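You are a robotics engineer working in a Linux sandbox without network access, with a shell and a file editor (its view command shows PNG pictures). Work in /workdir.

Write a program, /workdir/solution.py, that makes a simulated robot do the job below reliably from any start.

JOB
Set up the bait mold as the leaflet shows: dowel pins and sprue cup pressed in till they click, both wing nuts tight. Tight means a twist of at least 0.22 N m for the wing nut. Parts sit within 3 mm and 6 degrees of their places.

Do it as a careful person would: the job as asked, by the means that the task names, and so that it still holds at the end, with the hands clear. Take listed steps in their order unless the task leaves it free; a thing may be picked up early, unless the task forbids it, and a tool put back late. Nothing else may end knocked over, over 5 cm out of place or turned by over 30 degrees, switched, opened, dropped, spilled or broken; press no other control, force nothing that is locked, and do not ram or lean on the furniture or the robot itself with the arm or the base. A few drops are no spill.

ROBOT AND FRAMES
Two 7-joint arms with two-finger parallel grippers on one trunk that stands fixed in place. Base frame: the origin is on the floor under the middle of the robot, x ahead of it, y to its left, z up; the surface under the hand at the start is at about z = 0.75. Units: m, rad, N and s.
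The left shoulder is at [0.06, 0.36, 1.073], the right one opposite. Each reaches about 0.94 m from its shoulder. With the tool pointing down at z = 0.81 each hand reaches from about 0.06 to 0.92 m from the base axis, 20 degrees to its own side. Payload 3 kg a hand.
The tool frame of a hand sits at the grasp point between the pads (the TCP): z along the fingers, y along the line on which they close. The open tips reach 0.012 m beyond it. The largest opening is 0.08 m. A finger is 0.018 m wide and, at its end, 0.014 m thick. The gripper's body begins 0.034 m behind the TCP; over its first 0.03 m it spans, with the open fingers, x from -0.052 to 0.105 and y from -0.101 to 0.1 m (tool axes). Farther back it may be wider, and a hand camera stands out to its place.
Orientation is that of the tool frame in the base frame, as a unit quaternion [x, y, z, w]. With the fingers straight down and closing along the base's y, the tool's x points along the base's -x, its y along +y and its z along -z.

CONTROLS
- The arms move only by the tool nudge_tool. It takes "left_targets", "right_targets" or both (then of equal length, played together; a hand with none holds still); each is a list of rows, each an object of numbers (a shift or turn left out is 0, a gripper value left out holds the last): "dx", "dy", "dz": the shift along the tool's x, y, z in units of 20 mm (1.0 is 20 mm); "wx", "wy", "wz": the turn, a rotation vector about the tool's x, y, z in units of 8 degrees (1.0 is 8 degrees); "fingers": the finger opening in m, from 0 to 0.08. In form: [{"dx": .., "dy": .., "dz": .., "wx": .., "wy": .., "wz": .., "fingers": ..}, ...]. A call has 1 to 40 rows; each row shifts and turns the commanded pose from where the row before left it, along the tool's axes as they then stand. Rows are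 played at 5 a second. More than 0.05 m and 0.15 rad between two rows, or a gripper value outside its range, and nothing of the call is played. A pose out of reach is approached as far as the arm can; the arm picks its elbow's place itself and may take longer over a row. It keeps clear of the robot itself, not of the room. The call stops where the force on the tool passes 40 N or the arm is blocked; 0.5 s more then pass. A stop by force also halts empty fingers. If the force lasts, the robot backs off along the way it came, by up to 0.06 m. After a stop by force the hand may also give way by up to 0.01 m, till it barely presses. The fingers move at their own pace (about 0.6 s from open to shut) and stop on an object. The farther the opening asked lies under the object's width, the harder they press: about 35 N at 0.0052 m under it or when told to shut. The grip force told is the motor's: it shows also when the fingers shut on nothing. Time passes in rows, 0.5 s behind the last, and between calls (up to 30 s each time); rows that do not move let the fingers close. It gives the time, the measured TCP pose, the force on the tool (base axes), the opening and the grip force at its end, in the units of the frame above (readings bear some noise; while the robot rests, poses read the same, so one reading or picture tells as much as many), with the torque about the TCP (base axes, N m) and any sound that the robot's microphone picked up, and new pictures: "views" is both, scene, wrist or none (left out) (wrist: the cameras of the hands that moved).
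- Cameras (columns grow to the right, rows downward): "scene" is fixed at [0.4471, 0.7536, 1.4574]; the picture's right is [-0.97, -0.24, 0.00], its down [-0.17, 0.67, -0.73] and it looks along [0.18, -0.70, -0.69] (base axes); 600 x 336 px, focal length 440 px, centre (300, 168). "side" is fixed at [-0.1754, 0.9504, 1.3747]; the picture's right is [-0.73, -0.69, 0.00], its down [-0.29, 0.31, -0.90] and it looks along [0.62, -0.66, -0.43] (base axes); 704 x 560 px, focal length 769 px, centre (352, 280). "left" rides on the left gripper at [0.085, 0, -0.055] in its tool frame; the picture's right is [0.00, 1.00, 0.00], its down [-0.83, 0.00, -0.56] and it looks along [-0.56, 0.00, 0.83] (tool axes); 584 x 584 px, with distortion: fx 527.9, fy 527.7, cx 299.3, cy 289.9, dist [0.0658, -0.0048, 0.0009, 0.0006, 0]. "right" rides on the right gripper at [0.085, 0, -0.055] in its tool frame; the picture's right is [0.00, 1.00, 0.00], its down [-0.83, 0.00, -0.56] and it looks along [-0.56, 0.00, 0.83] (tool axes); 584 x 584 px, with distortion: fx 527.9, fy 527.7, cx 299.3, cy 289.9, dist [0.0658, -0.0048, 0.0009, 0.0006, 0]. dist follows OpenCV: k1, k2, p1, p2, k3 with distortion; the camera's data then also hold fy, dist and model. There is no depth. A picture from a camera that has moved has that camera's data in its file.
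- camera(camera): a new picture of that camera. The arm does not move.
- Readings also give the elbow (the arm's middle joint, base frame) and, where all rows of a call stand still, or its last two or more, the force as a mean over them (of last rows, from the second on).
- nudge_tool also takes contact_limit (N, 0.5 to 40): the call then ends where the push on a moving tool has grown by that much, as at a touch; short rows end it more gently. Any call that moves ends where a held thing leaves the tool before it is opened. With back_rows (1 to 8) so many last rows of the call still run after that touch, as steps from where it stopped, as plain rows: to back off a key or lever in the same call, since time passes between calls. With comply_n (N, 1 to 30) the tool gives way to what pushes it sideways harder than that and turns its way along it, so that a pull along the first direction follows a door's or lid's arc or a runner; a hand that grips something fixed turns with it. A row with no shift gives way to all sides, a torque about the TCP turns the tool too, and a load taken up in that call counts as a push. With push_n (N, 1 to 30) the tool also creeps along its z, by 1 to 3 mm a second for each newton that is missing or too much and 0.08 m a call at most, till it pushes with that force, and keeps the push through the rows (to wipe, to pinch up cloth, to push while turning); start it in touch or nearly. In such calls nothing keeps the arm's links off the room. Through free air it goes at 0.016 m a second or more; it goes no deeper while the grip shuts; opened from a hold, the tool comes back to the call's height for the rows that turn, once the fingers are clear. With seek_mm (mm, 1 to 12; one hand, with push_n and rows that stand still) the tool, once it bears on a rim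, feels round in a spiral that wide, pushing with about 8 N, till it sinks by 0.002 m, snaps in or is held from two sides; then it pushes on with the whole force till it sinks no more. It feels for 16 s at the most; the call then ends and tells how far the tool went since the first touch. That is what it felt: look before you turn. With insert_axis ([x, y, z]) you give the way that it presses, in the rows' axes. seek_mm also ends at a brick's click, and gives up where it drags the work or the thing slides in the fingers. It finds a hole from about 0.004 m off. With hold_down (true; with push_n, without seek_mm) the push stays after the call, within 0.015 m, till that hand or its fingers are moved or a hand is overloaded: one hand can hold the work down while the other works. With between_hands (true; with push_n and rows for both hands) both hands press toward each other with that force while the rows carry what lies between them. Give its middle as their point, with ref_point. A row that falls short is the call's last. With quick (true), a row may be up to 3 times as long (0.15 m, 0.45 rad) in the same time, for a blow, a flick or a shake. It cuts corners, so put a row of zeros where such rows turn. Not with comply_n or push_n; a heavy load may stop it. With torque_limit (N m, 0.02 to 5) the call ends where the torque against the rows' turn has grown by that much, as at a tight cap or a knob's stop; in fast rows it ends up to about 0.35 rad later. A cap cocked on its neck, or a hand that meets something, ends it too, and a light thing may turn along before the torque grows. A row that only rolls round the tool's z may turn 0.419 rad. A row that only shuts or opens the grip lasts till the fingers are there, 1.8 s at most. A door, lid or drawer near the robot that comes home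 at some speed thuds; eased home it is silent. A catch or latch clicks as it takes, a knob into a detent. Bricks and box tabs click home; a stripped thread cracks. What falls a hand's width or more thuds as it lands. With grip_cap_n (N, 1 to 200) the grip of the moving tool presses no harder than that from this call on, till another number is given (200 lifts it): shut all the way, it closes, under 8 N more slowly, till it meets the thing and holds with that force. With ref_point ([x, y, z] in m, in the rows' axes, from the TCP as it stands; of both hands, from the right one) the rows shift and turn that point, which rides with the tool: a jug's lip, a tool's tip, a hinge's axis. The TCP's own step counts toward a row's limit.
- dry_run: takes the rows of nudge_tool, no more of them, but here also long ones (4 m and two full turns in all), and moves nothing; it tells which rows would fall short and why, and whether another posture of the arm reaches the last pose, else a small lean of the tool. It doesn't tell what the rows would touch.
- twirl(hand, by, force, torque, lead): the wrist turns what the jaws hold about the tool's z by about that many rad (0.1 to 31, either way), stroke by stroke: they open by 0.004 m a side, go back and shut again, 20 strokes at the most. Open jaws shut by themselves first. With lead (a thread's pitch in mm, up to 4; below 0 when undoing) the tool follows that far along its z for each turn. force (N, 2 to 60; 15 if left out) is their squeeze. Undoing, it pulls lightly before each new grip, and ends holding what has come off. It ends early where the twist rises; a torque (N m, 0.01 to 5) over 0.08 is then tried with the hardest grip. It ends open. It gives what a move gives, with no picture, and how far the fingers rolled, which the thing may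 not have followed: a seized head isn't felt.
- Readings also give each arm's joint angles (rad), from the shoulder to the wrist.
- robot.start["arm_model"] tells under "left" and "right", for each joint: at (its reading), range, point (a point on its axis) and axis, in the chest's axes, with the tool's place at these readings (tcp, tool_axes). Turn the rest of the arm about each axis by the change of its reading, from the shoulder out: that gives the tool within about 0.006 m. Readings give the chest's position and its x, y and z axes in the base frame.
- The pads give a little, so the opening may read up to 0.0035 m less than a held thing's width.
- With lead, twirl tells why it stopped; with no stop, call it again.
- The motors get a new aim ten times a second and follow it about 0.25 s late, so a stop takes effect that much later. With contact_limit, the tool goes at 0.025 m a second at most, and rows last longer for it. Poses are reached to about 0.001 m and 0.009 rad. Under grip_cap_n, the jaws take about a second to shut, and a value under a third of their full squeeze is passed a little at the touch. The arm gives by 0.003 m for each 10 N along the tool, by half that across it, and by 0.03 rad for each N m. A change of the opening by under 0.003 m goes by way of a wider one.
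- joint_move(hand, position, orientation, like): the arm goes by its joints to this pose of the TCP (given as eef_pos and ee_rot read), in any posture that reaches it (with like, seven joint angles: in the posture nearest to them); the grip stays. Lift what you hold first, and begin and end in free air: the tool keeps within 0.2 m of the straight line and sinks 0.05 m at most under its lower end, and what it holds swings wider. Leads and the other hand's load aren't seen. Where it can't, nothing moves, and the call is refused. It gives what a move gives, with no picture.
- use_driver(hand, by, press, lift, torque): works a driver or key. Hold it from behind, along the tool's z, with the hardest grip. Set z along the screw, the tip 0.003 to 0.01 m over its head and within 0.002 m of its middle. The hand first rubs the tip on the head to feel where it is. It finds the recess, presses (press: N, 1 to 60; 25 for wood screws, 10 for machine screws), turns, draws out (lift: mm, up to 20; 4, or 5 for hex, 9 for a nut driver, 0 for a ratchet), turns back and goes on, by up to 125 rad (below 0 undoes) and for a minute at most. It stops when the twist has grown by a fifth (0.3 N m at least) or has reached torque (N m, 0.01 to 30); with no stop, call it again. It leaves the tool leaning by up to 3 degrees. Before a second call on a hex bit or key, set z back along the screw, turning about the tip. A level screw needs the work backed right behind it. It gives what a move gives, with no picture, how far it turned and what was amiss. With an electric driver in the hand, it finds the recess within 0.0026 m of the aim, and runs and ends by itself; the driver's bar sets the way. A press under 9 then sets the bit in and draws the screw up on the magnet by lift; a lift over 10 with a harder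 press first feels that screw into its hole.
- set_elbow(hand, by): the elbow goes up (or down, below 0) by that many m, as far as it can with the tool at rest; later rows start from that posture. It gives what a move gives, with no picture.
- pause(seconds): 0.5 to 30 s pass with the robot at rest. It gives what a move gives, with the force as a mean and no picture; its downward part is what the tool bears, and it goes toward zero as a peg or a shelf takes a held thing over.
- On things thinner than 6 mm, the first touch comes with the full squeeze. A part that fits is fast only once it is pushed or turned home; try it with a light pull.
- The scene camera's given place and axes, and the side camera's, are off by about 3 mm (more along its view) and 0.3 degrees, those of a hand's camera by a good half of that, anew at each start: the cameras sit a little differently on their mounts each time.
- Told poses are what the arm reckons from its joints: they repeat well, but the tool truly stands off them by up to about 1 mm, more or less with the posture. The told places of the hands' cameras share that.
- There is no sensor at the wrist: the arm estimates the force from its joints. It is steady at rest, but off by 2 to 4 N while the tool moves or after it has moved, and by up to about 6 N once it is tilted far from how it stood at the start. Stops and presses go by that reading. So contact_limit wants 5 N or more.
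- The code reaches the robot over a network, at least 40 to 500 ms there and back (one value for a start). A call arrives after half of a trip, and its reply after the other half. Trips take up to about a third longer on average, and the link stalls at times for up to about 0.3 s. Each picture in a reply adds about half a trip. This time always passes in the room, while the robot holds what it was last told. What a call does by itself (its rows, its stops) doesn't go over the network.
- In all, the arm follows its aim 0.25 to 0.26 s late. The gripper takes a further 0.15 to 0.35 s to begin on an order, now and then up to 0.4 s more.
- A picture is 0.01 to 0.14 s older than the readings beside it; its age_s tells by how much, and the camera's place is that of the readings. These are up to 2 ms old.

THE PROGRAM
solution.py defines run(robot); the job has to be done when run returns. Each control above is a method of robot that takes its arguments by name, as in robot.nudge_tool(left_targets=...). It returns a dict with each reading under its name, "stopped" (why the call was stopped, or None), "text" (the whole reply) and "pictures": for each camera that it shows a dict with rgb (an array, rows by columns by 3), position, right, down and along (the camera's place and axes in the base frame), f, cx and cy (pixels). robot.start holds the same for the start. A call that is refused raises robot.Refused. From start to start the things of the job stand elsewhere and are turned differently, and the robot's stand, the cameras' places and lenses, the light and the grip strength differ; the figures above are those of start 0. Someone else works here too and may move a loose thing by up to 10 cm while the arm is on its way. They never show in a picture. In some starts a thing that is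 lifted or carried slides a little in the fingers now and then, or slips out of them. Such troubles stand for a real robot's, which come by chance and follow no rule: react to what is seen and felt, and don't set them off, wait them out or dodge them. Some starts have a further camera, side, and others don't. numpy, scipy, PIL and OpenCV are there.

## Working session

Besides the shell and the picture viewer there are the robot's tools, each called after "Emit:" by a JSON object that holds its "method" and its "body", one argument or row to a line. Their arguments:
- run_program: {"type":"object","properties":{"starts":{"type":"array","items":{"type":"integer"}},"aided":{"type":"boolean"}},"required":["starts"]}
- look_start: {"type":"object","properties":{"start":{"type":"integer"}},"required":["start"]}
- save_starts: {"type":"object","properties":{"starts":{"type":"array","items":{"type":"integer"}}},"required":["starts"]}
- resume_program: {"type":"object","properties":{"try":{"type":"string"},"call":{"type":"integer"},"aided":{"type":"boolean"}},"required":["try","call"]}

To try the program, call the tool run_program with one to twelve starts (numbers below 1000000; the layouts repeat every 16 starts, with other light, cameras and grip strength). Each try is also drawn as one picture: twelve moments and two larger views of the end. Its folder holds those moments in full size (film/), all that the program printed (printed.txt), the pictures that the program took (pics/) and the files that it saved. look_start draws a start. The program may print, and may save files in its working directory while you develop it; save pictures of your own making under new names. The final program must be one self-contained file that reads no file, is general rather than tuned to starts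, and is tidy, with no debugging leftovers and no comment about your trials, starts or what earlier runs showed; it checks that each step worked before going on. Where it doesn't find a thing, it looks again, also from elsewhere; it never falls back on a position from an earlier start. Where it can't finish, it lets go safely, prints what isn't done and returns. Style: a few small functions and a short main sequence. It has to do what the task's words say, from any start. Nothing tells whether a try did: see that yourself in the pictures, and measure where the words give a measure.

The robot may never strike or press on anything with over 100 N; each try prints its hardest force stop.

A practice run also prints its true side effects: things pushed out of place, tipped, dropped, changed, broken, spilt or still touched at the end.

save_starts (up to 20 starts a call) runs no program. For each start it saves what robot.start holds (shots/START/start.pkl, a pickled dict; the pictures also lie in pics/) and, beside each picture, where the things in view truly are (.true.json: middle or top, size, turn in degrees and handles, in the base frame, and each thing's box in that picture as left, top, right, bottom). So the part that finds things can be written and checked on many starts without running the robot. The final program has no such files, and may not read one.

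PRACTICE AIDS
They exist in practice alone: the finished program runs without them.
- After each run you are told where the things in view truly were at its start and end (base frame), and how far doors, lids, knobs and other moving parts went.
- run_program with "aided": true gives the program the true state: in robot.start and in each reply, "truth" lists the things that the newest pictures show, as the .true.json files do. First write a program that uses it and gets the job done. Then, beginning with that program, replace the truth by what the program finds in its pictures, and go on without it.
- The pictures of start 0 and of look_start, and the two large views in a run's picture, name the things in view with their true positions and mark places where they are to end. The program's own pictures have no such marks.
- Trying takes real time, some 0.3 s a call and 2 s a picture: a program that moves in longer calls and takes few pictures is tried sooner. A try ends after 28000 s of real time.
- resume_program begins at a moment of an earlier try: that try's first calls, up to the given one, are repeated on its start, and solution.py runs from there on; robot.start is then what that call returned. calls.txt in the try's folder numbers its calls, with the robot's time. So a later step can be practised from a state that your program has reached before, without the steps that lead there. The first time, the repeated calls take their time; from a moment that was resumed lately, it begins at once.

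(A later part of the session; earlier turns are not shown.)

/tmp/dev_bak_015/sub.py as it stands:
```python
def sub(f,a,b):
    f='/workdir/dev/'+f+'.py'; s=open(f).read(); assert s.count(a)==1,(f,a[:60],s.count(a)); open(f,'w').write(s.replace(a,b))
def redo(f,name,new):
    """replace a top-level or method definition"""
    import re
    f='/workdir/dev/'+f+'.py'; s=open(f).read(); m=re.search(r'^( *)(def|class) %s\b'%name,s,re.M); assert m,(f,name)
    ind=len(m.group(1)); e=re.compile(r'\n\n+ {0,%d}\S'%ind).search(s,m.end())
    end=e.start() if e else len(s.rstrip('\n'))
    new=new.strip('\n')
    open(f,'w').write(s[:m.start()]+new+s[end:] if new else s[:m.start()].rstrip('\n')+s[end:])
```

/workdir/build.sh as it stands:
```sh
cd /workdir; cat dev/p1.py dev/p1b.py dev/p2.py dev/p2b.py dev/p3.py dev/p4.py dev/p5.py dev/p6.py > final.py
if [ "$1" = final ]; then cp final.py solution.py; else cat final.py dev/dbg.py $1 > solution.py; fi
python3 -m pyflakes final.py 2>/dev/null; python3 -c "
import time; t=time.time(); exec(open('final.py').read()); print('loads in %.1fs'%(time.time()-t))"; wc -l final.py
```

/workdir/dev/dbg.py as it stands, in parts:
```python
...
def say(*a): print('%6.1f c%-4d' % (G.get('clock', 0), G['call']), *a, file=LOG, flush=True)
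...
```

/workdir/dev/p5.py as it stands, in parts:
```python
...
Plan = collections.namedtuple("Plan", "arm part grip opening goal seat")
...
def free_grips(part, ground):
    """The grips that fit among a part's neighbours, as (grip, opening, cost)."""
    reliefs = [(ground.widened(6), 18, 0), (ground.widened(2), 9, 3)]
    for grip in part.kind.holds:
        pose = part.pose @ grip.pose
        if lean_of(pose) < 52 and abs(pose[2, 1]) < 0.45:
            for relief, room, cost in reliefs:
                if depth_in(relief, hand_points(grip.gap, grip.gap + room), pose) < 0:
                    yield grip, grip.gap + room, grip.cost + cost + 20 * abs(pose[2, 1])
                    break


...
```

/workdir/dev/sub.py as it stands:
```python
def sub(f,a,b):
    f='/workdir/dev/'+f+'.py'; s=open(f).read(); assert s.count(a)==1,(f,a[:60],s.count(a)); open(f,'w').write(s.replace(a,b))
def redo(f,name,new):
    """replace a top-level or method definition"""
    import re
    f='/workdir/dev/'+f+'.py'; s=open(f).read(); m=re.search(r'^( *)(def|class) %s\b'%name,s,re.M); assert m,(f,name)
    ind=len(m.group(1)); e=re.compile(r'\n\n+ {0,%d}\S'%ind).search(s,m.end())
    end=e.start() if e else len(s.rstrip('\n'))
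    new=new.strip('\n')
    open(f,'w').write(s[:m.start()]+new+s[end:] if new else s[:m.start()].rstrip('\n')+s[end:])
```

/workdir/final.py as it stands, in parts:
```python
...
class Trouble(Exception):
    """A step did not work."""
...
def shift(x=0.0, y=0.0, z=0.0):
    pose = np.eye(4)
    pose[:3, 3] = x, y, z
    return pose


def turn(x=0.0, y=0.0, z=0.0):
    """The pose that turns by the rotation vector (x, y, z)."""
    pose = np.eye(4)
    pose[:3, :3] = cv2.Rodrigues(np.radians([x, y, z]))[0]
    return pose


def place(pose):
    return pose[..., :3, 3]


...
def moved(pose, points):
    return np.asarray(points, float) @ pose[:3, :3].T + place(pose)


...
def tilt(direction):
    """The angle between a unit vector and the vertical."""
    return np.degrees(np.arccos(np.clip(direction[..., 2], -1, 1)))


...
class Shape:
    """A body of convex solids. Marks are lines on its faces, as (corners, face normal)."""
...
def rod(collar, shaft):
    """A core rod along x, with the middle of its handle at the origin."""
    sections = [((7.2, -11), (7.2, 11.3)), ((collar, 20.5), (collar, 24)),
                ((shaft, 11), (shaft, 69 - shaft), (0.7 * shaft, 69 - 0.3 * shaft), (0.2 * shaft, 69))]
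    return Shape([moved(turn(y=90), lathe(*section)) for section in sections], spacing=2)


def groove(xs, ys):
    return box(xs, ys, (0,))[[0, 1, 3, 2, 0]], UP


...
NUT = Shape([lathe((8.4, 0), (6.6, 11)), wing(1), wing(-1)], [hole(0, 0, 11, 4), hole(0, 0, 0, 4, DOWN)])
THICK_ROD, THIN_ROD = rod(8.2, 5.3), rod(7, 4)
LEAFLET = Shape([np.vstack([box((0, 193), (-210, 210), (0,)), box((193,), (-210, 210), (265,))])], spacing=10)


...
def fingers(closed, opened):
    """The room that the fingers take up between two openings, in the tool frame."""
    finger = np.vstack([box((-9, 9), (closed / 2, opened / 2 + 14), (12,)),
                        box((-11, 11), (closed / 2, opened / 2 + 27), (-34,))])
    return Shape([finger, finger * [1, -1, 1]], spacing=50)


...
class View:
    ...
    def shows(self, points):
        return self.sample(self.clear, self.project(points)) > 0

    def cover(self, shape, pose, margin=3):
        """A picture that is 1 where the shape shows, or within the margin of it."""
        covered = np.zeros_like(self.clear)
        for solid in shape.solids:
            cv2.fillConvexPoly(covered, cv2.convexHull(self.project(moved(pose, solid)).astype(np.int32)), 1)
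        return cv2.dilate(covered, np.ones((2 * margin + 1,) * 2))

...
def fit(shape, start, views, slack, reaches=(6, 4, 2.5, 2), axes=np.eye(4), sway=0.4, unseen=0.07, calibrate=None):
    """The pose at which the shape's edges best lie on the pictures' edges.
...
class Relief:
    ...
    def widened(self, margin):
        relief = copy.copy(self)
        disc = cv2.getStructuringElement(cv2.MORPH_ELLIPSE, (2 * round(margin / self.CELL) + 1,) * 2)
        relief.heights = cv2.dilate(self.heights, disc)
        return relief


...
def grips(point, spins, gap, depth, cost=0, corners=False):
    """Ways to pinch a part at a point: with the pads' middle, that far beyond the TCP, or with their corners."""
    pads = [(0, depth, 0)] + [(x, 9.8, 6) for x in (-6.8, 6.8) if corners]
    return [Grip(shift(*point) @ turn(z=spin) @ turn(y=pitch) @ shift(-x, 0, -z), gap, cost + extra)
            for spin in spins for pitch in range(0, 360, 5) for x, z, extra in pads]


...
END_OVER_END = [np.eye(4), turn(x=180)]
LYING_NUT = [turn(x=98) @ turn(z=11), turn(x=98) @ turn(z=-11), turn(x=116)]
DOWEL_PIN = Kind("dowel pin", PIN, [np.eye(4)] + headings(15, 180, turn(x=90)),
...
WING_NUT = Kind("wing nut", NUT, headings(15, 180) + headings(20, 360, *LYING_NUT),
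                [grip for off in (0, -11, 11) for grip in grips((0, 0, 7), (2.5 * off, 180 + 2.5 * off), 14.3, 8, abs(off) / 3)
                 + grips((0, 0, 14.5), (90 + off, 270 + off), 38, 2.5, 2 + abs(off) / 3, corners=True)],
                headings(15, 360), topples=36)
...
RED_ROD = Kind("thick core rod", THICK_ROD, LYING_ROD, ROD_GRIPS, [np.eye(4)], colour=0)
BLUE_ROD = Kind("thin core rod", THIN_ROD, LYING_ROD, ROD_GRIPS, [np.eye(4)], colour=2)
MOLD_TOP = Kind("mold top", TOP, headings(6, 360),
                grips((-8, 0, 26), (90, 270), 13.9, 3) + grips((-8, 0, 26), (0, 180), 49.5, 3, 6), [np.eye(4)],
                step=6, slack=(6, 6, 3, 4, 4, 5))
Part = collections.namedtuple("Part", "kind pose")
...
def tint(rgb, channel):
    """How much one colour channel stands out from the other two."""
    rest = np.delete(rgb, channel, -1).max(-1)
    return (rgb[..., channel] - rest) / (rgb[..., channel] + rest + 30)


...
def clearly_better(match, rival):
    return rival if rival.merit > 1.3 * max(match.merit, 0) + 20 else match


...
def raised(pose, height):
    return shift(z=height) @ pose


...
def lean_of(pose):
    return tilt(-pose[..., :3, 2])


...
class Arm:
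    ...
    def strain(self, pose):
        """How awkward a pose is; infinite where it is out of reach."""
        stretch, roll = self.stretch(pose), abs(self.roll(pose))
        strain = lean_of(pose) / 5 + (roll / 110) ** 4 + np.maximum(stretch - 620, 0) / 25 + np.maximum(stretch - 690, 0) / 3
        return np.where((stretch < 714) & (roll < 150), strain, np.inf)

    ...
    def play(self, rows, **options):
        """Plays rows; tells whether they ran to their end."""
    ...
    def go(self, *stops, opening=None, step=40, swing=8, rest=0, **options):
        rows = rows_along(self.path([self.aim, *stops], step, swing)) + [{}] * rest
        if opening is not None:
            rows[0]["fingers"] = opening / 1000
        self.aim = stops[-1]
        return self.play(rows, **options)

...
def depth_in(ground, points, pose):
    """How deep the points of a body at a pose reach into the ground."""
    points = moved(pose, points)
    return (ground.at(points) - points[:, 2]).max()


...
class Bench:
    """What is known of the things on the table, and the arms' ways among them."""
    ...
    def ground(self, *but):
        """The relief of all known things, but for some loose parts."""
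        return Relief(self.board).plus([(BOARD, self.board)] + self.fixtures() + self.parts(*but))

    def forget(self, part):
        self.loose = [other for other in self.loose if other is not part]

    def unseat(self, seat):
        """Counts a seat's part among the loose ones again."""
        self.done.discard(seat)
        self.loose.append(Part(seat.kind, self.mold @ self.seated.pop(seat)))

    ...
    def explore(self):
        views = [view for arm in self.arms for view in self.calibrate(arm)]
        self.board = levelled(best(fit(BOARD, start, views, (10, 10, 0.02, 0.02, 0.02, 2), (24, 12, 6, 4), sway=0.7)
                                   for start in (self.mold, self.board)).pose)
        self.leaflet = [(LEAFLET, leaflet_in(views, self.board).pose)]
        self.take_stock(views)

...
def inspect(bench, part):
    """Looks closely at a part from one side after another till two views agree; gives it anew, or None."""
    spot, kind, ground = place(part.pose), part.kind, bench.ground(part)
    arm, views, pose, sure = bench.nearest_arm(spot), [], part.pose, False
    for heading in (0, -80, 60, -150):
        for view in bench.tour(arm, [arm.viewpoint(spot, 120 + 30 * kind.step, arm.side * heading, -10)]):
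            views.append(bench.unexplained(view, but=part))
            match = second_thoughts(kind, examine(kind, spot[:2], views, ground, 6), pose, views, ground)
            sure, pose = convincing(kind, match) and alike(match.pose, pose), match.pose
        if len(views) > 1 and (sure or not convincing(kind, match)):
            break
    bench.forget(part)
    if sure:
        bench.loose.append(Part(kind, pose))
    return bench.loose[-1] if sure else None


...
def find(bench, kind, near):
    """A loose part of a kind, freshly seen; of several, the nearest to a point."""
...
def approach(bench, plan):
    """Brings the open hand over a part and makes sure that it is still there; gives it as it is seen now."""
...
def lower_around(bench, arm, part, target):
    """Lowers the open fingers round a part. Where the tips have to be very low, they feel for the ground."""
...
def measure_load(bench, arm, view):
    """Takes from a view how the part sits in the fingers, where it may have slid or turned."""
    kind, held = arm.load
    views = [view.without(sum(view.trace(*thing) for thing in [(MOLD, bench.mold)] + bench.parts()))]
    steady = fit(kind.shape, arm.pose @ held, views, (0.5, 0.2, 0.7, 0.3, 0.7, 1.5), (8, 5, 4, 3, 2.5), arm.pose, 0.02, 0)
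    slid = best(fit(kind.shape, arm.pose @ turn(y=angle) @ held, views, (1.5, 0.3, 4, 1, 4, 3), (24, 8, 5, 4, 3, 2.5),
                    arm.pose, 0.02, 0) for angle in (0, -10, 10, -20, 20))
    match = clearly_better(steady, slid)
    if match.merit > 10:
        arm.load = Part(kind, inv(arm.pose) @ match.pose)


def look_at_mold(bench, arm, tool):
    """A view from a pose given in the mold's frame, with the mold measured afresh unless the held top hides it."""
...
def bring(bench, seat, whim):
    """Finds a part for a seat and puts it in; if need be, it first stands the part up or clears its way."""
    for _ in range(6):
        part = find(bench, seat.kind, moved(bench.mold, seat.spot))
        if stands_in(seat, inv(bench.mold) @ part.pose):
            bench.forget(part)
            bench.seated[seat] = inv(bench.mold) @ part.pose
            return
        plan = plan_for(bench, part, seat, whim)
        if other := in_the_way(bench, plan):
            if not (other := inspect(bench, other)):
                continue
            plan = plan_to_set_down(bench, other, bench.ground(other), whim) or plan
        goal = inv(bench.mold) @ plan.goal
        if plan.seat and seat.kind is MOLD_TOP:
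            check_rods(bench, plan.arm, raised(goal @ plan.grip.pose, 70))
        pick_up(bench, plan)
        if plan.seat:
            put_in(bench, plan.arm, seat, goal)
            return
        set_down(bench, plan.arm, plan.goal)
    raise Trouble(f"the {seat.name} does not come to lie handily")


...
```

```bash
cd /workdir && grep -h -A8 "choose mold top -> [lr]" runs/01[678]_start*/log.txt | grep -E "choose|pick_up|measure_load" | cut -c1-220; python3 dev/ev.py 18_7 57w 58w 67w 18_1 81w; sed -n '/===== sprue cup/,$p' runs/018_start1/log.txt | cut -c1-200
```

```text
 385.7 c181  choose mold top -> left gap 14 open 32 pick lean 6 head -93; put lean 0 head -90 goal [588.  100.3 785.5] t0 y-0 
 399.5 c187  pick_up gap 13.9 
 466.7 c208  choose mold top -> left gap 50 open 68 pick lean 11 head -10; put lean 10 head 180 goal [687.2  47.7 786.1] t0 y-0 
 489.0 c216  pick_up gap 51.9 
 463.4 c217  choose mold top -> right gap 14 open 32 pick lean 5 head -169; put lean 0 head 90 goal [639.5 100.5 785. ] t0 y0 
 480.5 c224  pick_up gap 13.9 
 431.2 c193  choose mold top -> left gap 14 open 32 pick lean 2 head -90; put lean 0 head -90 goal [639.2  48.9 785.9] t0 y-0 
 552.5 c225  choose mold top -> left gap 14 open 32 pick lean 1 head -90; put lean 0 head -90 goal [637.   49.9 785.1] t0 y-0 
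 604.9 c263  choose mold top -> right gap 14 open 32 pick lean 0 head -169; put lean 0 head 90 goal [639.7 100.5 784.8] t0 y0 
 450.4 c178  choose mold top -> right gap 50 open 68 pick lean 11 head 0; put lean 10 head 0 goal [687.1 -99.9 785.5] t0 y0 
 745.5 c223  choose mold top -> left gap 14 open 32 pick lean 0 head -84; put lean 0 head -90 goal [538.5 101.2 786.1] t0 y-0 
 537.6 c208  choose mold top -> left gap 14 open 32 pick lean 1 head -90; put lean 0 head -90 goal [589.5  99.6 785.9] t0 y-0 
 417.6 c183  choose mold top -> right gap 50 open 68 pick lean 15 head 0; put lean 15 head 0 goal [685.8 -50.5 785.5] t0 y0 
 543.0 c232  choose mold top -> right gap 14 open 32 pick lean 10 head 91; put lean 10 head 90 goal [687.9 -50.3 785.2] t0 y0 
1007.3 c421  ===== sprue cup
1017.4 c423  second_thoughts sprue cup 1v e96 m117/0.49 [ 548.7 -147.1  758.5] t85 y-31 d[-2.9  2.1  0.1 -0.1  0.1  9.5] vs ue cup [-0.4 -1.1 -0.3] t86 
1021.7 c424  second_thoughts sprue cup 2v e97 m311/0.57 [ 549.1 -146.7  758.1] t86 y-30 d[-2.5  2.5 -0.3  0.8 -0.4  9.5] vs ue cup [ 0.  -0.8 -0.9] t86 
1026.8 c427  choose sprue cup -> left gap 22 open 40 pick lean 51 head -121; put lean 35 head -0 goal [ 710.8 -100.8  792.7] t0 y90 
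1033.2 c428  refine e98 m187/0.71 [ 548.2 -146.6  758.1] t86 y-30 d[-0.8  0.2 -0.  -0.1  0.   4.1] vs ue cup [-0.8 -0.6 -0.9] t86
1037.7 c431      l {'contact_limit': 6} z774.6 F [-0.2, -0.5, 2.7] Tz 0.12 gap 0.0398  
1039.2 c432      l {'contact_limit': 6} z772.2 F [-0.4, -0.1, 2.3] Tz 0.01 gap 0.0398  
1041.7 c434  pick_up gap 20.3 
1047.3 c435  measure_mold e99 m279/0.48 [ 687.1 -100.1  786.1] t0 y-1 d[ 0.3  0.6  0.4 -0.2  0.2 -0.6] vs ld top [-0.9 -0.  -0.2] t0 
1047.3 c435  measure_load e100 m118/0.62 [ 711.4 -102.9  815.8] t1 y90 d[ 0.5 -0.4  0.  -0.3 -0.4  0.4] vs ue cup [ 0.4 -0.8 -0.2] t1 held [ 5.2 -0.4 29.2] steady m118/0.62 slid m173/0.74 
1053.5 c442  line_up level 820.3 off [-0.7  0.1 -0.   0.2  0.1  0.1] 
1056.0 c443      l {'contact_limit': 7} z819.1 F [0.4, 0.8, 1.3] Tz 0.1 gap 0.0203  
1069.1 c447  measure_mold e101 m235/0.57 [ 687.6 -100.   785.7] t1 y0 d[ 0.5  0.1 -0.4  0.   0.7  0.9] vs ld top [-0.2 -0.  -0.6] t0 
1080.9 c456      r {'contact_limit': 15} z829.8 F [1.0, -2.0, -0.2] Tz -0.12 gap 0.0 snap stopped in row 17 (right hand): the force on the tool changed by as mu
```

View /workdir/v/a.png

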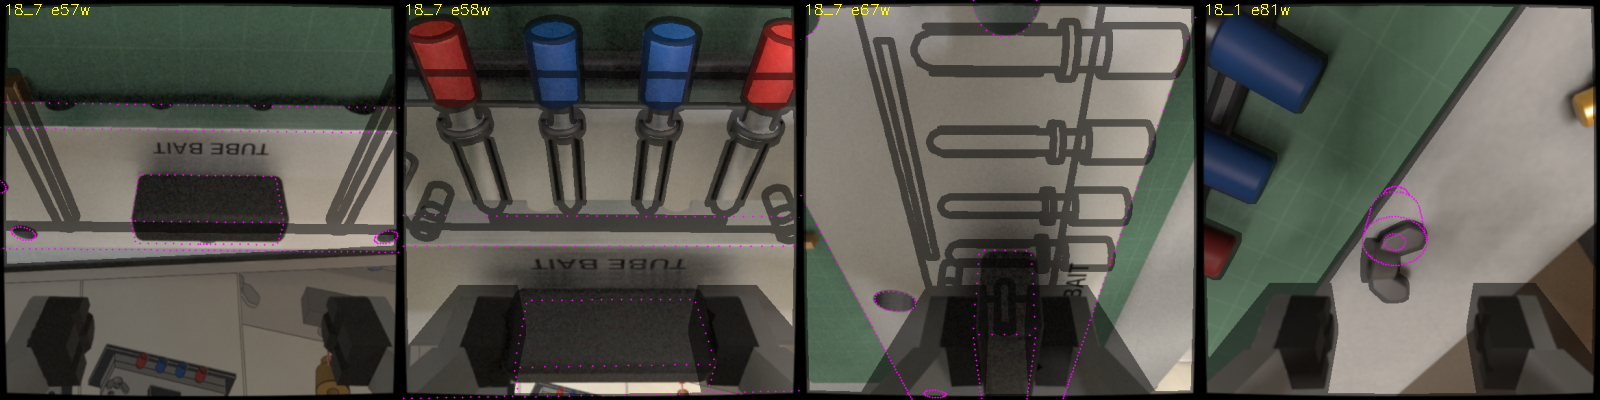

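```bash
cd /workdir && cat > /tmp/e4.py <<'EOF'
exec(open('/workdir/dev/sub.py').read())
sub('p2b','(0, 180), 49.5, 3, 6)','(0, 180), 51.8, 3, 6)')
sub('p6','''    match = clearly_better(steady, slid)
''','''    match = clearly_better(steady, slid) if slid.share > steady.share else steady
''')
redo('p6','check_rods','''
def out_of_groove(kind, home, view):
    """Tells whether a rod's handle fails to show its colour where it belongs, or the rod shows beside its groove."""
    colours = view.rgb[(view.cover(ROD_HANDLE, home, 0) & view.clear) > 0]
    match = fit(kind.shape, home, [view], (1, 1, 0.15, 0.1, 0.2, 0.7), (12, 5, 4, 3, 2.5), sway=0.02, unseen=0)
    return (tint(colours, kind.colour) > 0.08).mean() < 0.35 or (match.share > 0.4 and norm(place(match.pose - home)) > 2.5)


def check_rods(bench, arm, tool):
    """Looks from a pose in the mold's frame whether the rods that were put in lie in their grooves."""
    view = look_at_mold(bench, arm, tool)
    for seat in [seat for seat in bench.seated if seat.kind in (BLUE_ROD, RED_ROD)]:
        home = bench.mold @ shift(*seat.spot)
        if view.shows(moved(home, ROD_HANDLE.corners)).mean() > 0.8 and out_of_groove(seat.kind, home, view):
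            bench.unseat(seat)
            raise Trouble(f"the {seat.name} does not lie in its groove")
''')
sub('p1b','''THICK_ROD, THIN_ROD = rod(8.2, 5.3), rod(7, 4)
''','''THICK_ROD, THIN_ROD = rod(8.2, 5.3), rod(7, 4)
ROD_HANDLE = Shape(THIN_ROD.solids[:1])
''')
sub('p5','''(ground.widened(2), 9, 3)]''','''(ground.widened(2), 9, 3), (ground, 6, 12)]''')
EOF
python3 /tmp/e4.py && cat > dev/x_nut.py <<'EOF'

def _run(robot):
    bench = Bench(robot); bench.explore()
    part = max((p for p in bench.loose if p.kind is WING_NUT), key=lambda p: tilt(p.pose[:3, 2]))
    trials = [(14.5, 200, 0), (16.5, 200, 0), (12.5, 200, 0), (18, 200, 0), (14.5, 10, 0), (16.5, 10, 0), (14.5, 200, 11), (16.5, 200, 11)] * 2
    for z, cap, off in trials:
        part = inspect(bench, part)
        if not part: part = find(bench, WING_NUT, place(bench.lost if bench.lost is not None else last))
        last = part.pose
        t = tilt(part.pose[:3, 2])
        if not 90 < t < 105: say('tilt', t); break
        opts = []
        for grip in [g for o in ({0: (0,), 11: (11, -11)}[off]) for g in grips((0, 0, z), (90 + o, 270 + o), 38, 2.5, corners=True)]:
            pose = part.pose @ grip.pose
            rel = inv(pose) @ part.pose
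            if pose[2, 0] < -0.3 and abs(lean_of(pose) - 28) < 2.6 and pose[:3, 2] @ part.pose[:3, 2] < 0 and abs(pose[2, 1]) < (0.1 if off == 0 else 0.3) and depth_in(bench.ground(part), fingers(38, 50).corners, pose) < 0:
                for arm in bench.arms: opts.append((float(arm.strain(pose)) - (off > 0) * 10 * abs(rel[1, 0]), arm, grip))
        if not opts: say('no grip', z, off); continue
        _, arm, grip = min(opts, key=lambda o: o[0])
        plan = Plan(arm, part, grip, 50, None, None)
        try:
            part = approach(bench, plan); target = part.pose @ grip.pose
            lower_around(bench, arm, part, target)
            miss = place(inv(arm.pose) @ target)
            arm.play([{"fingers": 0}], grip_cap_n=cap); g1 = arm.gap
            arm.play([{}] * 3); g2 = arm.gap; at = arm.aim
            arm.go(raised(at, 30), step=10); g3 = arm.gap
            if g3 > 30:
                load = inv(target) @ part.pose; arm.load = Part(WING_NUT, shift(*miss) @ load)
                arm.go(raised(at, 32), views='wrist', rest=2); measure_load(bench, arm, arm.view()); arm.load = None
                arm.go(raised(at, 1), step=10)
            print('z', z, 'cap', cap, 'off', off, 'lean %.0f' % lean_of(target), 'miss', miss, 'gaps %.1f %.1f %.1f' % (g1, g2, g3))
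            arm.play([{"fingers": 0.05}], grip_cap_n=200); arm.go(raised(at, 45))
        except Trouble as e: print(z, cap, off, e)
EOF
bash build.sh dev/x_nut.py
```

```text
loads in 1.2s
1474 final.py
```

Emit:
{"method": "run_program", "body": {
  "starts": [5,4],
  "aided": true
}}

```text
start 5: the program ran to its end; ended at 213 s after 50 calls; force stops 0; side effects: none; picture: runs/019_start5/film.png
truly, at the start (base frame, m): thick core rod middle [0.538, 0.334, 0.777], turned -90.0 degrees; thin core rod middle [0.538, 0.378, 0.776], turned -90.0 degrees; thin core rod middle [0.538, 0.246, 0.776], turned -90.0 degrees; thick core rod middle [0.538, 0.29, 0.777], turned -90.0 degrees; mold top middle [0.687, 0.123, 0.786], turned -84.0 degrees; dowel pin middle [0.609, 0.242, 0.772], turned -118.0 degrees; dowel pin middle [0.424, 0.092, 0.762], turned -24.0 degrees; wing nut middle [0.457, -0.004, 0.771], turned 123.0 degrees; wing nut middle [0.54, -0.236, 0.757], turned -179.0 degrees; sprue cup middle [0.587, -0.131, 0.774], turned 143.0 degrees; bait mold middle [0.541, 0.1, 0.786], turned -90.0 degrees; mold work board middle [0.583, 0.1, 0.762], turned -90.0 degrees; leaflet middle [0.892, 0.218, 0.883], turned -101.0 degrees
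truly, at the end (base frame, m): thick core rod middle [0.538, 0.334, 0.777], turned -90.0 degrees; thin core rod middle [0.538, 0.378, 0.776], turned -90.0 degrees; thin core rod middle [0.538, 0.246, 0.776], turned -90.0 degrees; thick core rod middle [0.538, 0.29, 0.777], turned -90.0 degrees; mold top middle [0.687, 0.123, 0.786], turned -84.0 degrees; dowel pin middle [0.609, 0.242, 0.772], turned -118.0 degrees; dowel pin middle [0.424, 0.092, 0.762], turned -24.0 degrees; wing nut middle [0.457, -0.004, 0.771], turned 123.0 degrees; wing nut middle [0.567, -0.225, 0.757], turned 133.0 degrees; sprue cup middle [0.587, -0.131, 0.774], turned 143.0 degrees; bait mold middle [0.541, 0.1, 0.786], turned -90.0 degrees; mold work board middle [0.583, 0.1, 0.762], turned -90.0 degrees
z 14.5 cap 200 off 11 lean 28 miss [-1.3 -0.1 -2.1] gaps 0.0 0.0 0.0
clock 212.9 calls 50 pics 36

start 4: the program ran to its end; ended at 378 s after 103 calls; force stops 0; side effects: none; picture: runs/019_start4/film.png
truly, at the start (base frame, m): thick core rod middle [0.688, 0.134, 0.777], turned -90.0 degrees; thin core rod middle [0.688, 0.178, 0.776], turned -90.0 degrees; thin core rod middle [0.688, 0.046, 0.776], turned -90.0 degrees; thick core rod middle [0.688, 0.09, 0.777], turned -90.0 degrees; mold top middle [0.849, -0.053, 0.784], turned -91.0 degrees; dowel pin middle [0.716, -0.423, 0.762], turned -122.0 degrees; dowel pin middle [0.572, -0.065, 0.762], turned 156.0 degrees; wing nut middle [0.559, -0.379, 0.757], turned 93.0 degrees; wing nut middle [0.819, -0.269, 0.771], turned 137.0 degrees; sprue cup middle [0.788, -0.365, 0.774], turned 98.0 degrees; bait mold middle [0.691, -0.1, 0.786], turned -90.0 degrees; mold work board middle [0.733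, -0.1, 0.762], turned -90.0 degrees
truly, at the end (base frame, m): thick core rod middle [0.688, 0.134, 0.777], turned -90.0 degrees; thin core rod middle [0.688, 0.178, 0.776], turned -90.0 degrees; thin core rod middle [0.688, 0.046, 0.776], turned -90.0 degrees; thick core rod middle [0.688, 0.09, 0.777], turned -90.0 degrees; mold top middle [0.849, -0.053, 0.784], turned -91.0 degrees; dowel pin middle [0.716, -0.423, 0.762], turned -122.0 degrees; dowel pin middle [0.572, -0.065, 0.762], turned 156.0 degrees; wing nut middle [0.574, -0.365, 0.757], turned 70.0 degrees; wing nut middle [0.819, -0.269, 0.771], turned 137.0 degrees; sprue cup middle [0.788, -0.365, 0.774], turned 98.0 degrees; bait mold middle [0.691, -0.1, 0.786], turned -90.0 degrees; mold work board middle [0.733, -0.1, 0.762], turned -90.0 degrees
z 14.5 cap 200 off 11 lean 28 miss [-1.8 -0.1 -2.1] gaps 38.0 38.0 38.0
z 16.5 cap 200 off 11 lean 28 miss [-1.4 -0.3 -1.7] gaps 0.0 0.0 0.0
14.5 200 11 the fingers met something above the wing nut
16.5 200 11 the fingers met something above the wing nut
clock 377.6 calls 103 pics 56
```

```bash
cd /workdir && grep -v "second_th\|no grip" runs/019_start4/log.txt | tail -22 | cut -c1-200; python3 - <<'EOF'
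s=open('/workdir/dev/x_nut.py').read()
s=s.replace("abs(pose[2, 1]) < (0.1 if off == 0 else 0.3)","abs(pose[2, 1]) < (0.3 if off == 0 else 0.1)").replace(" - (off > 0) * 10 * abs(rel[1, 0])","")
s=s.replace("""            arm.play([{"fingers": 0}], grip_cap_n=cap); g1 = arm.gap""","""            arm.play([{"fingers": 0.042}], views='wrist'); n1 = G['pic']
            arm.play([{"fingers": 0}], grip_cap_n=cap, views='wrist'); g1 = arm.gap""")
s=s.replace("'gaps %.1f %.1f %.1f' % (g1, g2, g3))","'gaps %.1f %.1f %.1f' % (g1, g2, g3), 'pic', n1)")
s=s.replace("trials = [(14.5, 200, 0), (16.5, 200, 0), (12.5, 200, 0), (18, 200, 0), (14.5, 10, 0), (16.5, 10, 0), (14.5, 200, 11), (16.5, 200, 11)] * 2","trials = [(14.5, 200, 0), (12.5, 200, 0), (12.5, 200, 11), (14.5, 10, 0), (14.5, 10, 11), (11, 200, 0), (11, 200, 11), (14.5, 200, 11), (16.5, 200, 0)]")
open('/workdir/dev/x_nut.py','w').write(s)
EOF
bash build.sh dev/x_nut.py
```

```text
        wing nut m323/0.63 [ 570.2 -377.7  757.7] t98 y-87
        sprue cup m270/0.67 [ 788.4 -365.1  759.3] t0 y-1
        wing nut m217/0.47 [ 819.5 -268.9  759.4] t0 y137
        dowel pin m151/0.66 [ 716.3 -423.2  761.9] t0 y0 (44s)
  80.4 c19   explore board [ 688.4 -100.1  785.7] t0 y0 leaflet [ 967.8 -101.6  749.7] t0 y-15 (51s)
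 189.9 c35   refine e18 m224/0.47 [ 569.7 -377.2  757.7] t98 y-86 d[-0.5 -0.   0.   0.1  0.   0.1] vs ng nut [ 0.4  0.8 -0.8] t98
 199.0 c41       r {'contact_limit': 6} z770.7 F [2.6, -0.1, -0.4] Tz 0.09 gap 0.0499  
 202.0 c42       r {'contact_limit': 6} z765.0 F [1.2, 0.1, 1.2] Tz 0.17 gap 0.0499  stopped in row 9 (right hand): the force on the tool changed by as muc
 205.2 c44       r {'grip_cap_n': 200} z765.9 F [1.9, 0.2, 0.0] Tz 0.13 gap 0.038  
 210.0 c47   measure_load e19 m177/0.45 [ 569.2 -377.4  790.3] t99 y-86 d[-0.6  0.1  0.3 -0.3 -0.7 -0.4] vs ng nut [-0.1  0.7  0.7] t98 held [-8.2  0.  12.2] steady m177/0.45 slid m189/0.46 
 213.7 c49       r {'grip_cap_n': 200} z766.6 F [1.5, -0.7, 0.6] Tz 0.2 gap 0.0499  
 228.5 c53   refine e22 m213/0.48 [ 569.9 -377.3  757.7] t98 y-86 d[-0.7 -0.   0.   0.   0.1  0.1] vs ng nut [-0.4  0.7 -0.8] t98
 233.9 c56       r {'contact_limit': 6} z772.0 F [2.2, -0.8, -0.8] Tz 0.06 gap 0.0499  
 237.2 c57       r {'contact_limit': 6} z765.2 F [1.5, -1.3, -0.3] Tz 0.34 gap 0.0499  stopped in row 11 (right hand): the force on the tool changed by as mu
 240.8 c59       r {'grip_cap_n': 200} z765.6 F [0.9, 0.2, 1.3] Tz 0.13 gap 0.0  
 245.8 c62       r {'grip_cap_n': 200} z795.3 F [1.9, -0.3, -0.5] Tz -0.09 gap 0.0504  
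 334.1 c80   refine e39 m111/0.40 [ 583.8 -368.1  757.8] t99 y-111 d[-0.8  0.5  0.   0.   0.2 -5.4] vs ng nut [ 0.2  0.9 -0.8] t98
 345.5 c88       r {'contact_limit': 6} z773.0 F [1.6, -2.3, -0.3] Tz 0.12 gap 0.0504  stopped in row 9 (right hand): the force on the tool changed by as muc
 347.3 c89       r {'contact_limit': 6} z772.9 F [1.6, -1.4, -0.1] Tz 0.15 gap 0.0504  stopped in row 4 (right hand): the force on the tool changed by as muc
 363.0 c93   refine e42 m109/0.41 [ 583.9 -368.4  757.8] t99 y-111 d[-0.8  0.1  0.  -0.1  0.1  2.7] vs ng nut [ 0.3  0.6 -0.8] t98
 374.5 c101      r {'contact_limit': 6} z772.3 F [1.6, -1.6, 0.6] Tz 0.07 gap 0.0504  stopped in row 9 (right hand): the force on the tool changed by as muc
 376.2 c102      r {'contact_limit': 6} z772.1 F [2.0, -1.4, 0.4] Tz 0.02 gap 0.0504  stopped in row 4 (right hand): the force on the tool changed by as muc
loads in 0.8s
1474 final.py
```

Emit:
{"method": "run_program", "body": {
  "starts": [5,4],
  "aided": true
}}

```text
start 5: the program ran to its end; ended at 300 s after 107 calls; force stops 0; side effects: none; picture: runs/020_start5/film.png
truly, at the start (base frame, m): thick core rod middle [0.538, 0.334, 0.777], turned -90.0 degrees; thin core rod middle [0.538, 0.378, 0.776], turned -90.0 degrees; thin core rod middle [0.538, 0.246, 0.776], turned -90.0 degrees; thick core rod middle [0.538, 0.29, 0.777], turned -90.0 degrees; mold top middle [0.687, 0.123, 0.786], turned -84.0 degrees; dowel pin middle [0.609, 0.242, 0.772], turned -118.0 degrees; dowel pin middle [0.424, 0.092, 0.762], turned -24.0 degrees; wing nut middle [0.457, -0.004, 0.771], turned 123.0 degrees; wing nut middle [0.54, -0.236, 0.757], turned -179.0 degrees; sprue cup middle [0.587, -0.131, 0.774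], turned 143.0 degrees; bait mold middle [0.541, 0.1, 0.786], turned -90.0 degrees; mold work board middle [0.583, 0.1, 0.762], turned -90.0 degrees; leaflet middle [0.892, 0.218, 0.883], turned -101.0 degrees
truly, at the end (base frame, m): thick core rod middle [0.538, 0.334, 0.777], turned -90.0 degrees; thin core rod middle [0.538, 0.378, 0.776], turned -90.0 degrees; thin core rod middle [0.538, 0.246, 0.776], turned -90.0 degrees; thick core rod middle [0.538, 0.29, 0.777], turned -90.0 degrees; mold top middle [0.687, 0.123, 0.786], turned -84.0 degrees; dowel pin middle [0.609, 0.242, 0.772], turned -118.0 degrees; dowel pin middle [0.424, 0.092, 0.762], turned -24.0 degrees; wing nut middle [0.457, -0.004, 0.771], turned 123.0 degrees; wing nut middle [0.537, -0.236, 0.757], turned -178.0 degrees; sprue cup middle [0.587, -0.131, 0.774], turned 143.0 degrees; bait mold middle [0.541, 0.1, 0.786], turned -90.0 degrees; mold work board middle [0.583, 0.1, 0.762], turned -90.0 degrees
z 12.5 cap 200 off 11 lean 28 miss [-1.7 -0.7 -2.2] gaps 37.6 37.6 37.6 pic 25
z 14.5 cap 10 off 11 lean 28 miss [-0.9  0.  -2.6] gaps 38.5 38.5 38.5 pic 33
z 11 cap 200 off 11 lean 28 miss [-2.1  0.2 -2.4] gaps 37.6 37.6 37.6 pic 41
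z 14.5 cap 200 off 11 lean 29 miss [-1.1  0.1 -1.6] gaps 37.8 37.8 37.8 pic 47
clock 299.5 calls 107 pics 51

start 4: the program ran to its end; ended at 312 s after 97 calls; force stops 0; side effects: none; picture: runs/020_start4/film.png
truly, at the start (base frame, m): thick core rod middle [0.688, 0.134, 0.777], turned -90.0 degrees; thin core rod middle [0.688, 0.178, 0.776], turned -90.0 degrees; thin core rod middle [0.688, 0.046, 0.776], turned -90.0 degrees; thick core rod middle [0.688, 0.09, 0.777], turned -90.0 degrees; mold top middle [0.849, -0.053, 0.784], turned -91.0 degrees; dowel pin middle [0.716, -0.423, 0.762], turned -122.0 degrees; dowel pin middle [0.572, -0.065, 0.762], turned 156.0 degrees; wing nut middle [0.559, -0.379, 0.757], turned 93.0 degrees; wing nut middle [0.819, -0.269, 0.771], turned 137.0 degrees; sprue cup middle [0.788, -0.365, 0.774], turned 98.0 degrees; bait mold middle [0.691, -0.1, 0.786], turned -90.0 degrees; mold work board middle [0.733, -0.1, 0.762], turned -90.0 degrees
truly, at the end (base frame, m): thick core rod middle [0.688, 0.134, 0.777], turned -90.0 degrees; thin core rod middle [0.688, 0.178, 0.776], turned -90.0 degrees; thin core rod middle [0.688, 0.046, 0.776], turned -90.0 degrees; thick core rod middle [0.688, 0.09, 0.777], turned -90.0 degrees; mold top middle [0.849, -0.053, 0.784], turned -91.0 degrees; dowel pin middle [0.716, -0.423, 0.762], turned -122.0 degrees; dowel pin middle [0.572, -0.065, 0.762], turned 156.0 degrees; wing nut middle [0.556, -0.406, 0.756], turned 152.0 degrees; wing nut middle [0.819, -0.269, 0.771], turned 137.0 degrees; sprue cup middle [0.788, -0.365, 0.774], turned 98.0 degrees; bait mold middle [0.691, -0.1, 0.786], turned -90.0 degrees; mold work board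 middle [0.733, -0.1, 0.762], turned -90.0 degrees
z 12.5 cap 200 off 11 lean 28 miss [-1.3  0.3 -2.9] gaps 37.7 37.7 37.7 pic 25
z 14.5 cap 10 off 11 lean 28 miss [-0.5 -0.3 -3.4] gaps 38.4 38.4 38.4 pic 33
z 11 cap 200 off 11 lean 28 miss [-1.9 -0.  -3. ] gaps 37.7 37.7 37.7 pic 41
z 14.5 cap 200 off 11 lean 28 miss [-1.9 -0.5 -2.2] gaps 10.3 10.3 10.1 pic 47
clock 311.4 calls 97 pics 50
```

```bash
cd /workdir && cat > /tmp/e5.py <<'EOF'
exec(open('/workdir/dev/sub.py').read())
sub('p2b','grips((0, 0, 14.5), (90 + off, 270 + off), 38, 2.5,','grips((0, 0, 12), (90 + off, 270 + off), 38, 4.5,')
sub('p2b','LYING_NUT = [turn(x=98) @ turn(z=11), turn(x=98) @ turn(z=-11), turn(x=116)]','LYING_NUT = [turn(x=98) @ turn(z=11), turn(x=98) @ turn(z=-11), turn(x=116), turn(x=137), turn(x=65)]')
sub('p6','''            bench.forget(part)
            bench.decoys.append(part)
            bench.lost = place(part.pose)
''','''            bench.forget(part)
            bench.lost = place(part.pose)
            if not arm.reply["stopped"]:
                bench.decoys.append(part)
''')
EOF
python3 /tmp/e5.py && bash build.sh
```

```text
loads in 0.8s
1475 final.py
```

Emit:
{"method": "run_program", "body": {
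  "starts": [25,26,29,30,31,19,20],
  "aided": true
}}

```text
start 25: the simulator could not run this start; take another

start 26: the simulator could not run this start; take another

start 29: the simulator could not run this start; take another

start 30: the program ran to its end; ended at 1214 s after 462 calls; force stops 0; side effects: none; picture: runs/021_start30/film.png
truly, at the start (base frame, m): thick core rod middle [0.588, 0.134, 0.777], turned -90.0 degrees; thin core rod middle [0.588, 0.178, 0.776], turned -90.0 degrees; thin core rod middle [0.588, 0.046, 0.776], turned -90.0 degrees; thick core rod middle [0.588, 0.09, 0.777], turned -90.0 degrees; mold top middle [0.728, -0.1, 0.786], turned -90.0 degrees; dowel pin middle [0.45, -0.212, 0.762], turned -47.0 degrees; dowel pin middle [0.708, -0.243, 0.772], turned -98.0 degrees; wing nut middle [0.5, -0.209, 0.771], turned -89.0 degrees; wing nut middle [0.657, -0.434, 0.761], turned -9.0 degrees; sprue cup middle [0.446, -0.071, 0.764], turned -178.0 degrees; bait mold middle [0.591, -0.1, 0.786], turned -90.0 degrees; mold work board middle [0.633, -0.1, 0.762], turned -90.0 degrees
truly, at the end (base frame, m): thick core rod middle [0.567, -0.048, 0.786], turned -90.0 degrees; thin core rod middle [0.568, -0.082, 0.786], turned -89.0 degrees; thin core rod middle [0.567, -0.116, 0.786], turned -91.0 degrees; thick core rod middle [0.567, -0.15, 0.786], turned -90.0 degrees; mold top middle [0.587, -0.099, 0.804], turned -90.0 degrees; dowel pin middle [0.61, -0.019, 0.785], turned -48.0 degrees; dowel pin middle [0.61, -0.179, 0.785], turned -71.0 degrees; wing nut middle [0.579, -0.179, 0.811], turned -152.0 degrees; wing nut middle [0.579, -0.019, 0.811], turned -57.0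 degrees; sprue cup middle [0.611, -0.099, 0.804], turned 107.0 degrees
left thick core rod: the left thick core rod does not go in
right wing nut: the wing nut is not where it was
The mold is set up.
clock 1214.0 calls 462 pics 86

start 31: the simulator could not run this start; take another

start 19: the simulator could not run this start; take another

start 20: the simulator could not run this start; take another
```

```bash
cd /workdir; ls runs | grep 021; ls -la runs/021_start25 2>/dev/null | head; free -m; df -h /workdir /tmp | cat; du -sh runs; ps aux --sort=-%cpu | head -5 | cut -c1-200
```

```text
021_start19
021_start20
021_start25
021_start26
021_start29
021_start30
021_start31
total 96
drwxr-xr-x  4 agent agent  4096 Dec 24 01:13 .
drwxr-xr-x 60 agent agent  4096 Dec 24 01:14 ..
drwxr-xr-x  2 agent agent  4096 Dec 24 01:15 .link
-rw-r--r--  1 agent agent   595 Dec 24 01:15 log.txt
drwxr-xr-x  2 agent agent  4096 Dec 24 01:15 pics
-rw-r--r--  1 agent agent     0 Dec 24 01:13 printed.txt
-rw-r--r--  1 agent agent 77207 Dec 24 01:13 solution.py
               total        used        free      shared  buff/cache   available
Mem:            3984         353        3659          13         191        3631
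Swap:              0           0           0
Filesystem      Size  Used Avail Use% Mounted on
/dev/vda        252G  3.6G   78G   5% /
/dev/vda        252G  3.6G   78G   5% /
2.1G	runs
USER       PID %CPU %MEM    VSZ   RSS TTY      STAT START   TIME COMMAND
root         1  0.3  0.3  65528 13592 ?        S<Ll Dec23   1:33 /process_api --firecracker-init --addr 0.0.0.0:2024 --max-ws-buffer-size 32768 --block-local-connections --log-vsock-port 5002 --contro
root        51  0.2  0.0      0     0 ?        S    Dec23   1:23 [kswapd0]
root      6131  0.1  0.0      0     0 ?        I    01:25   0:03 [kdamond.0]
```

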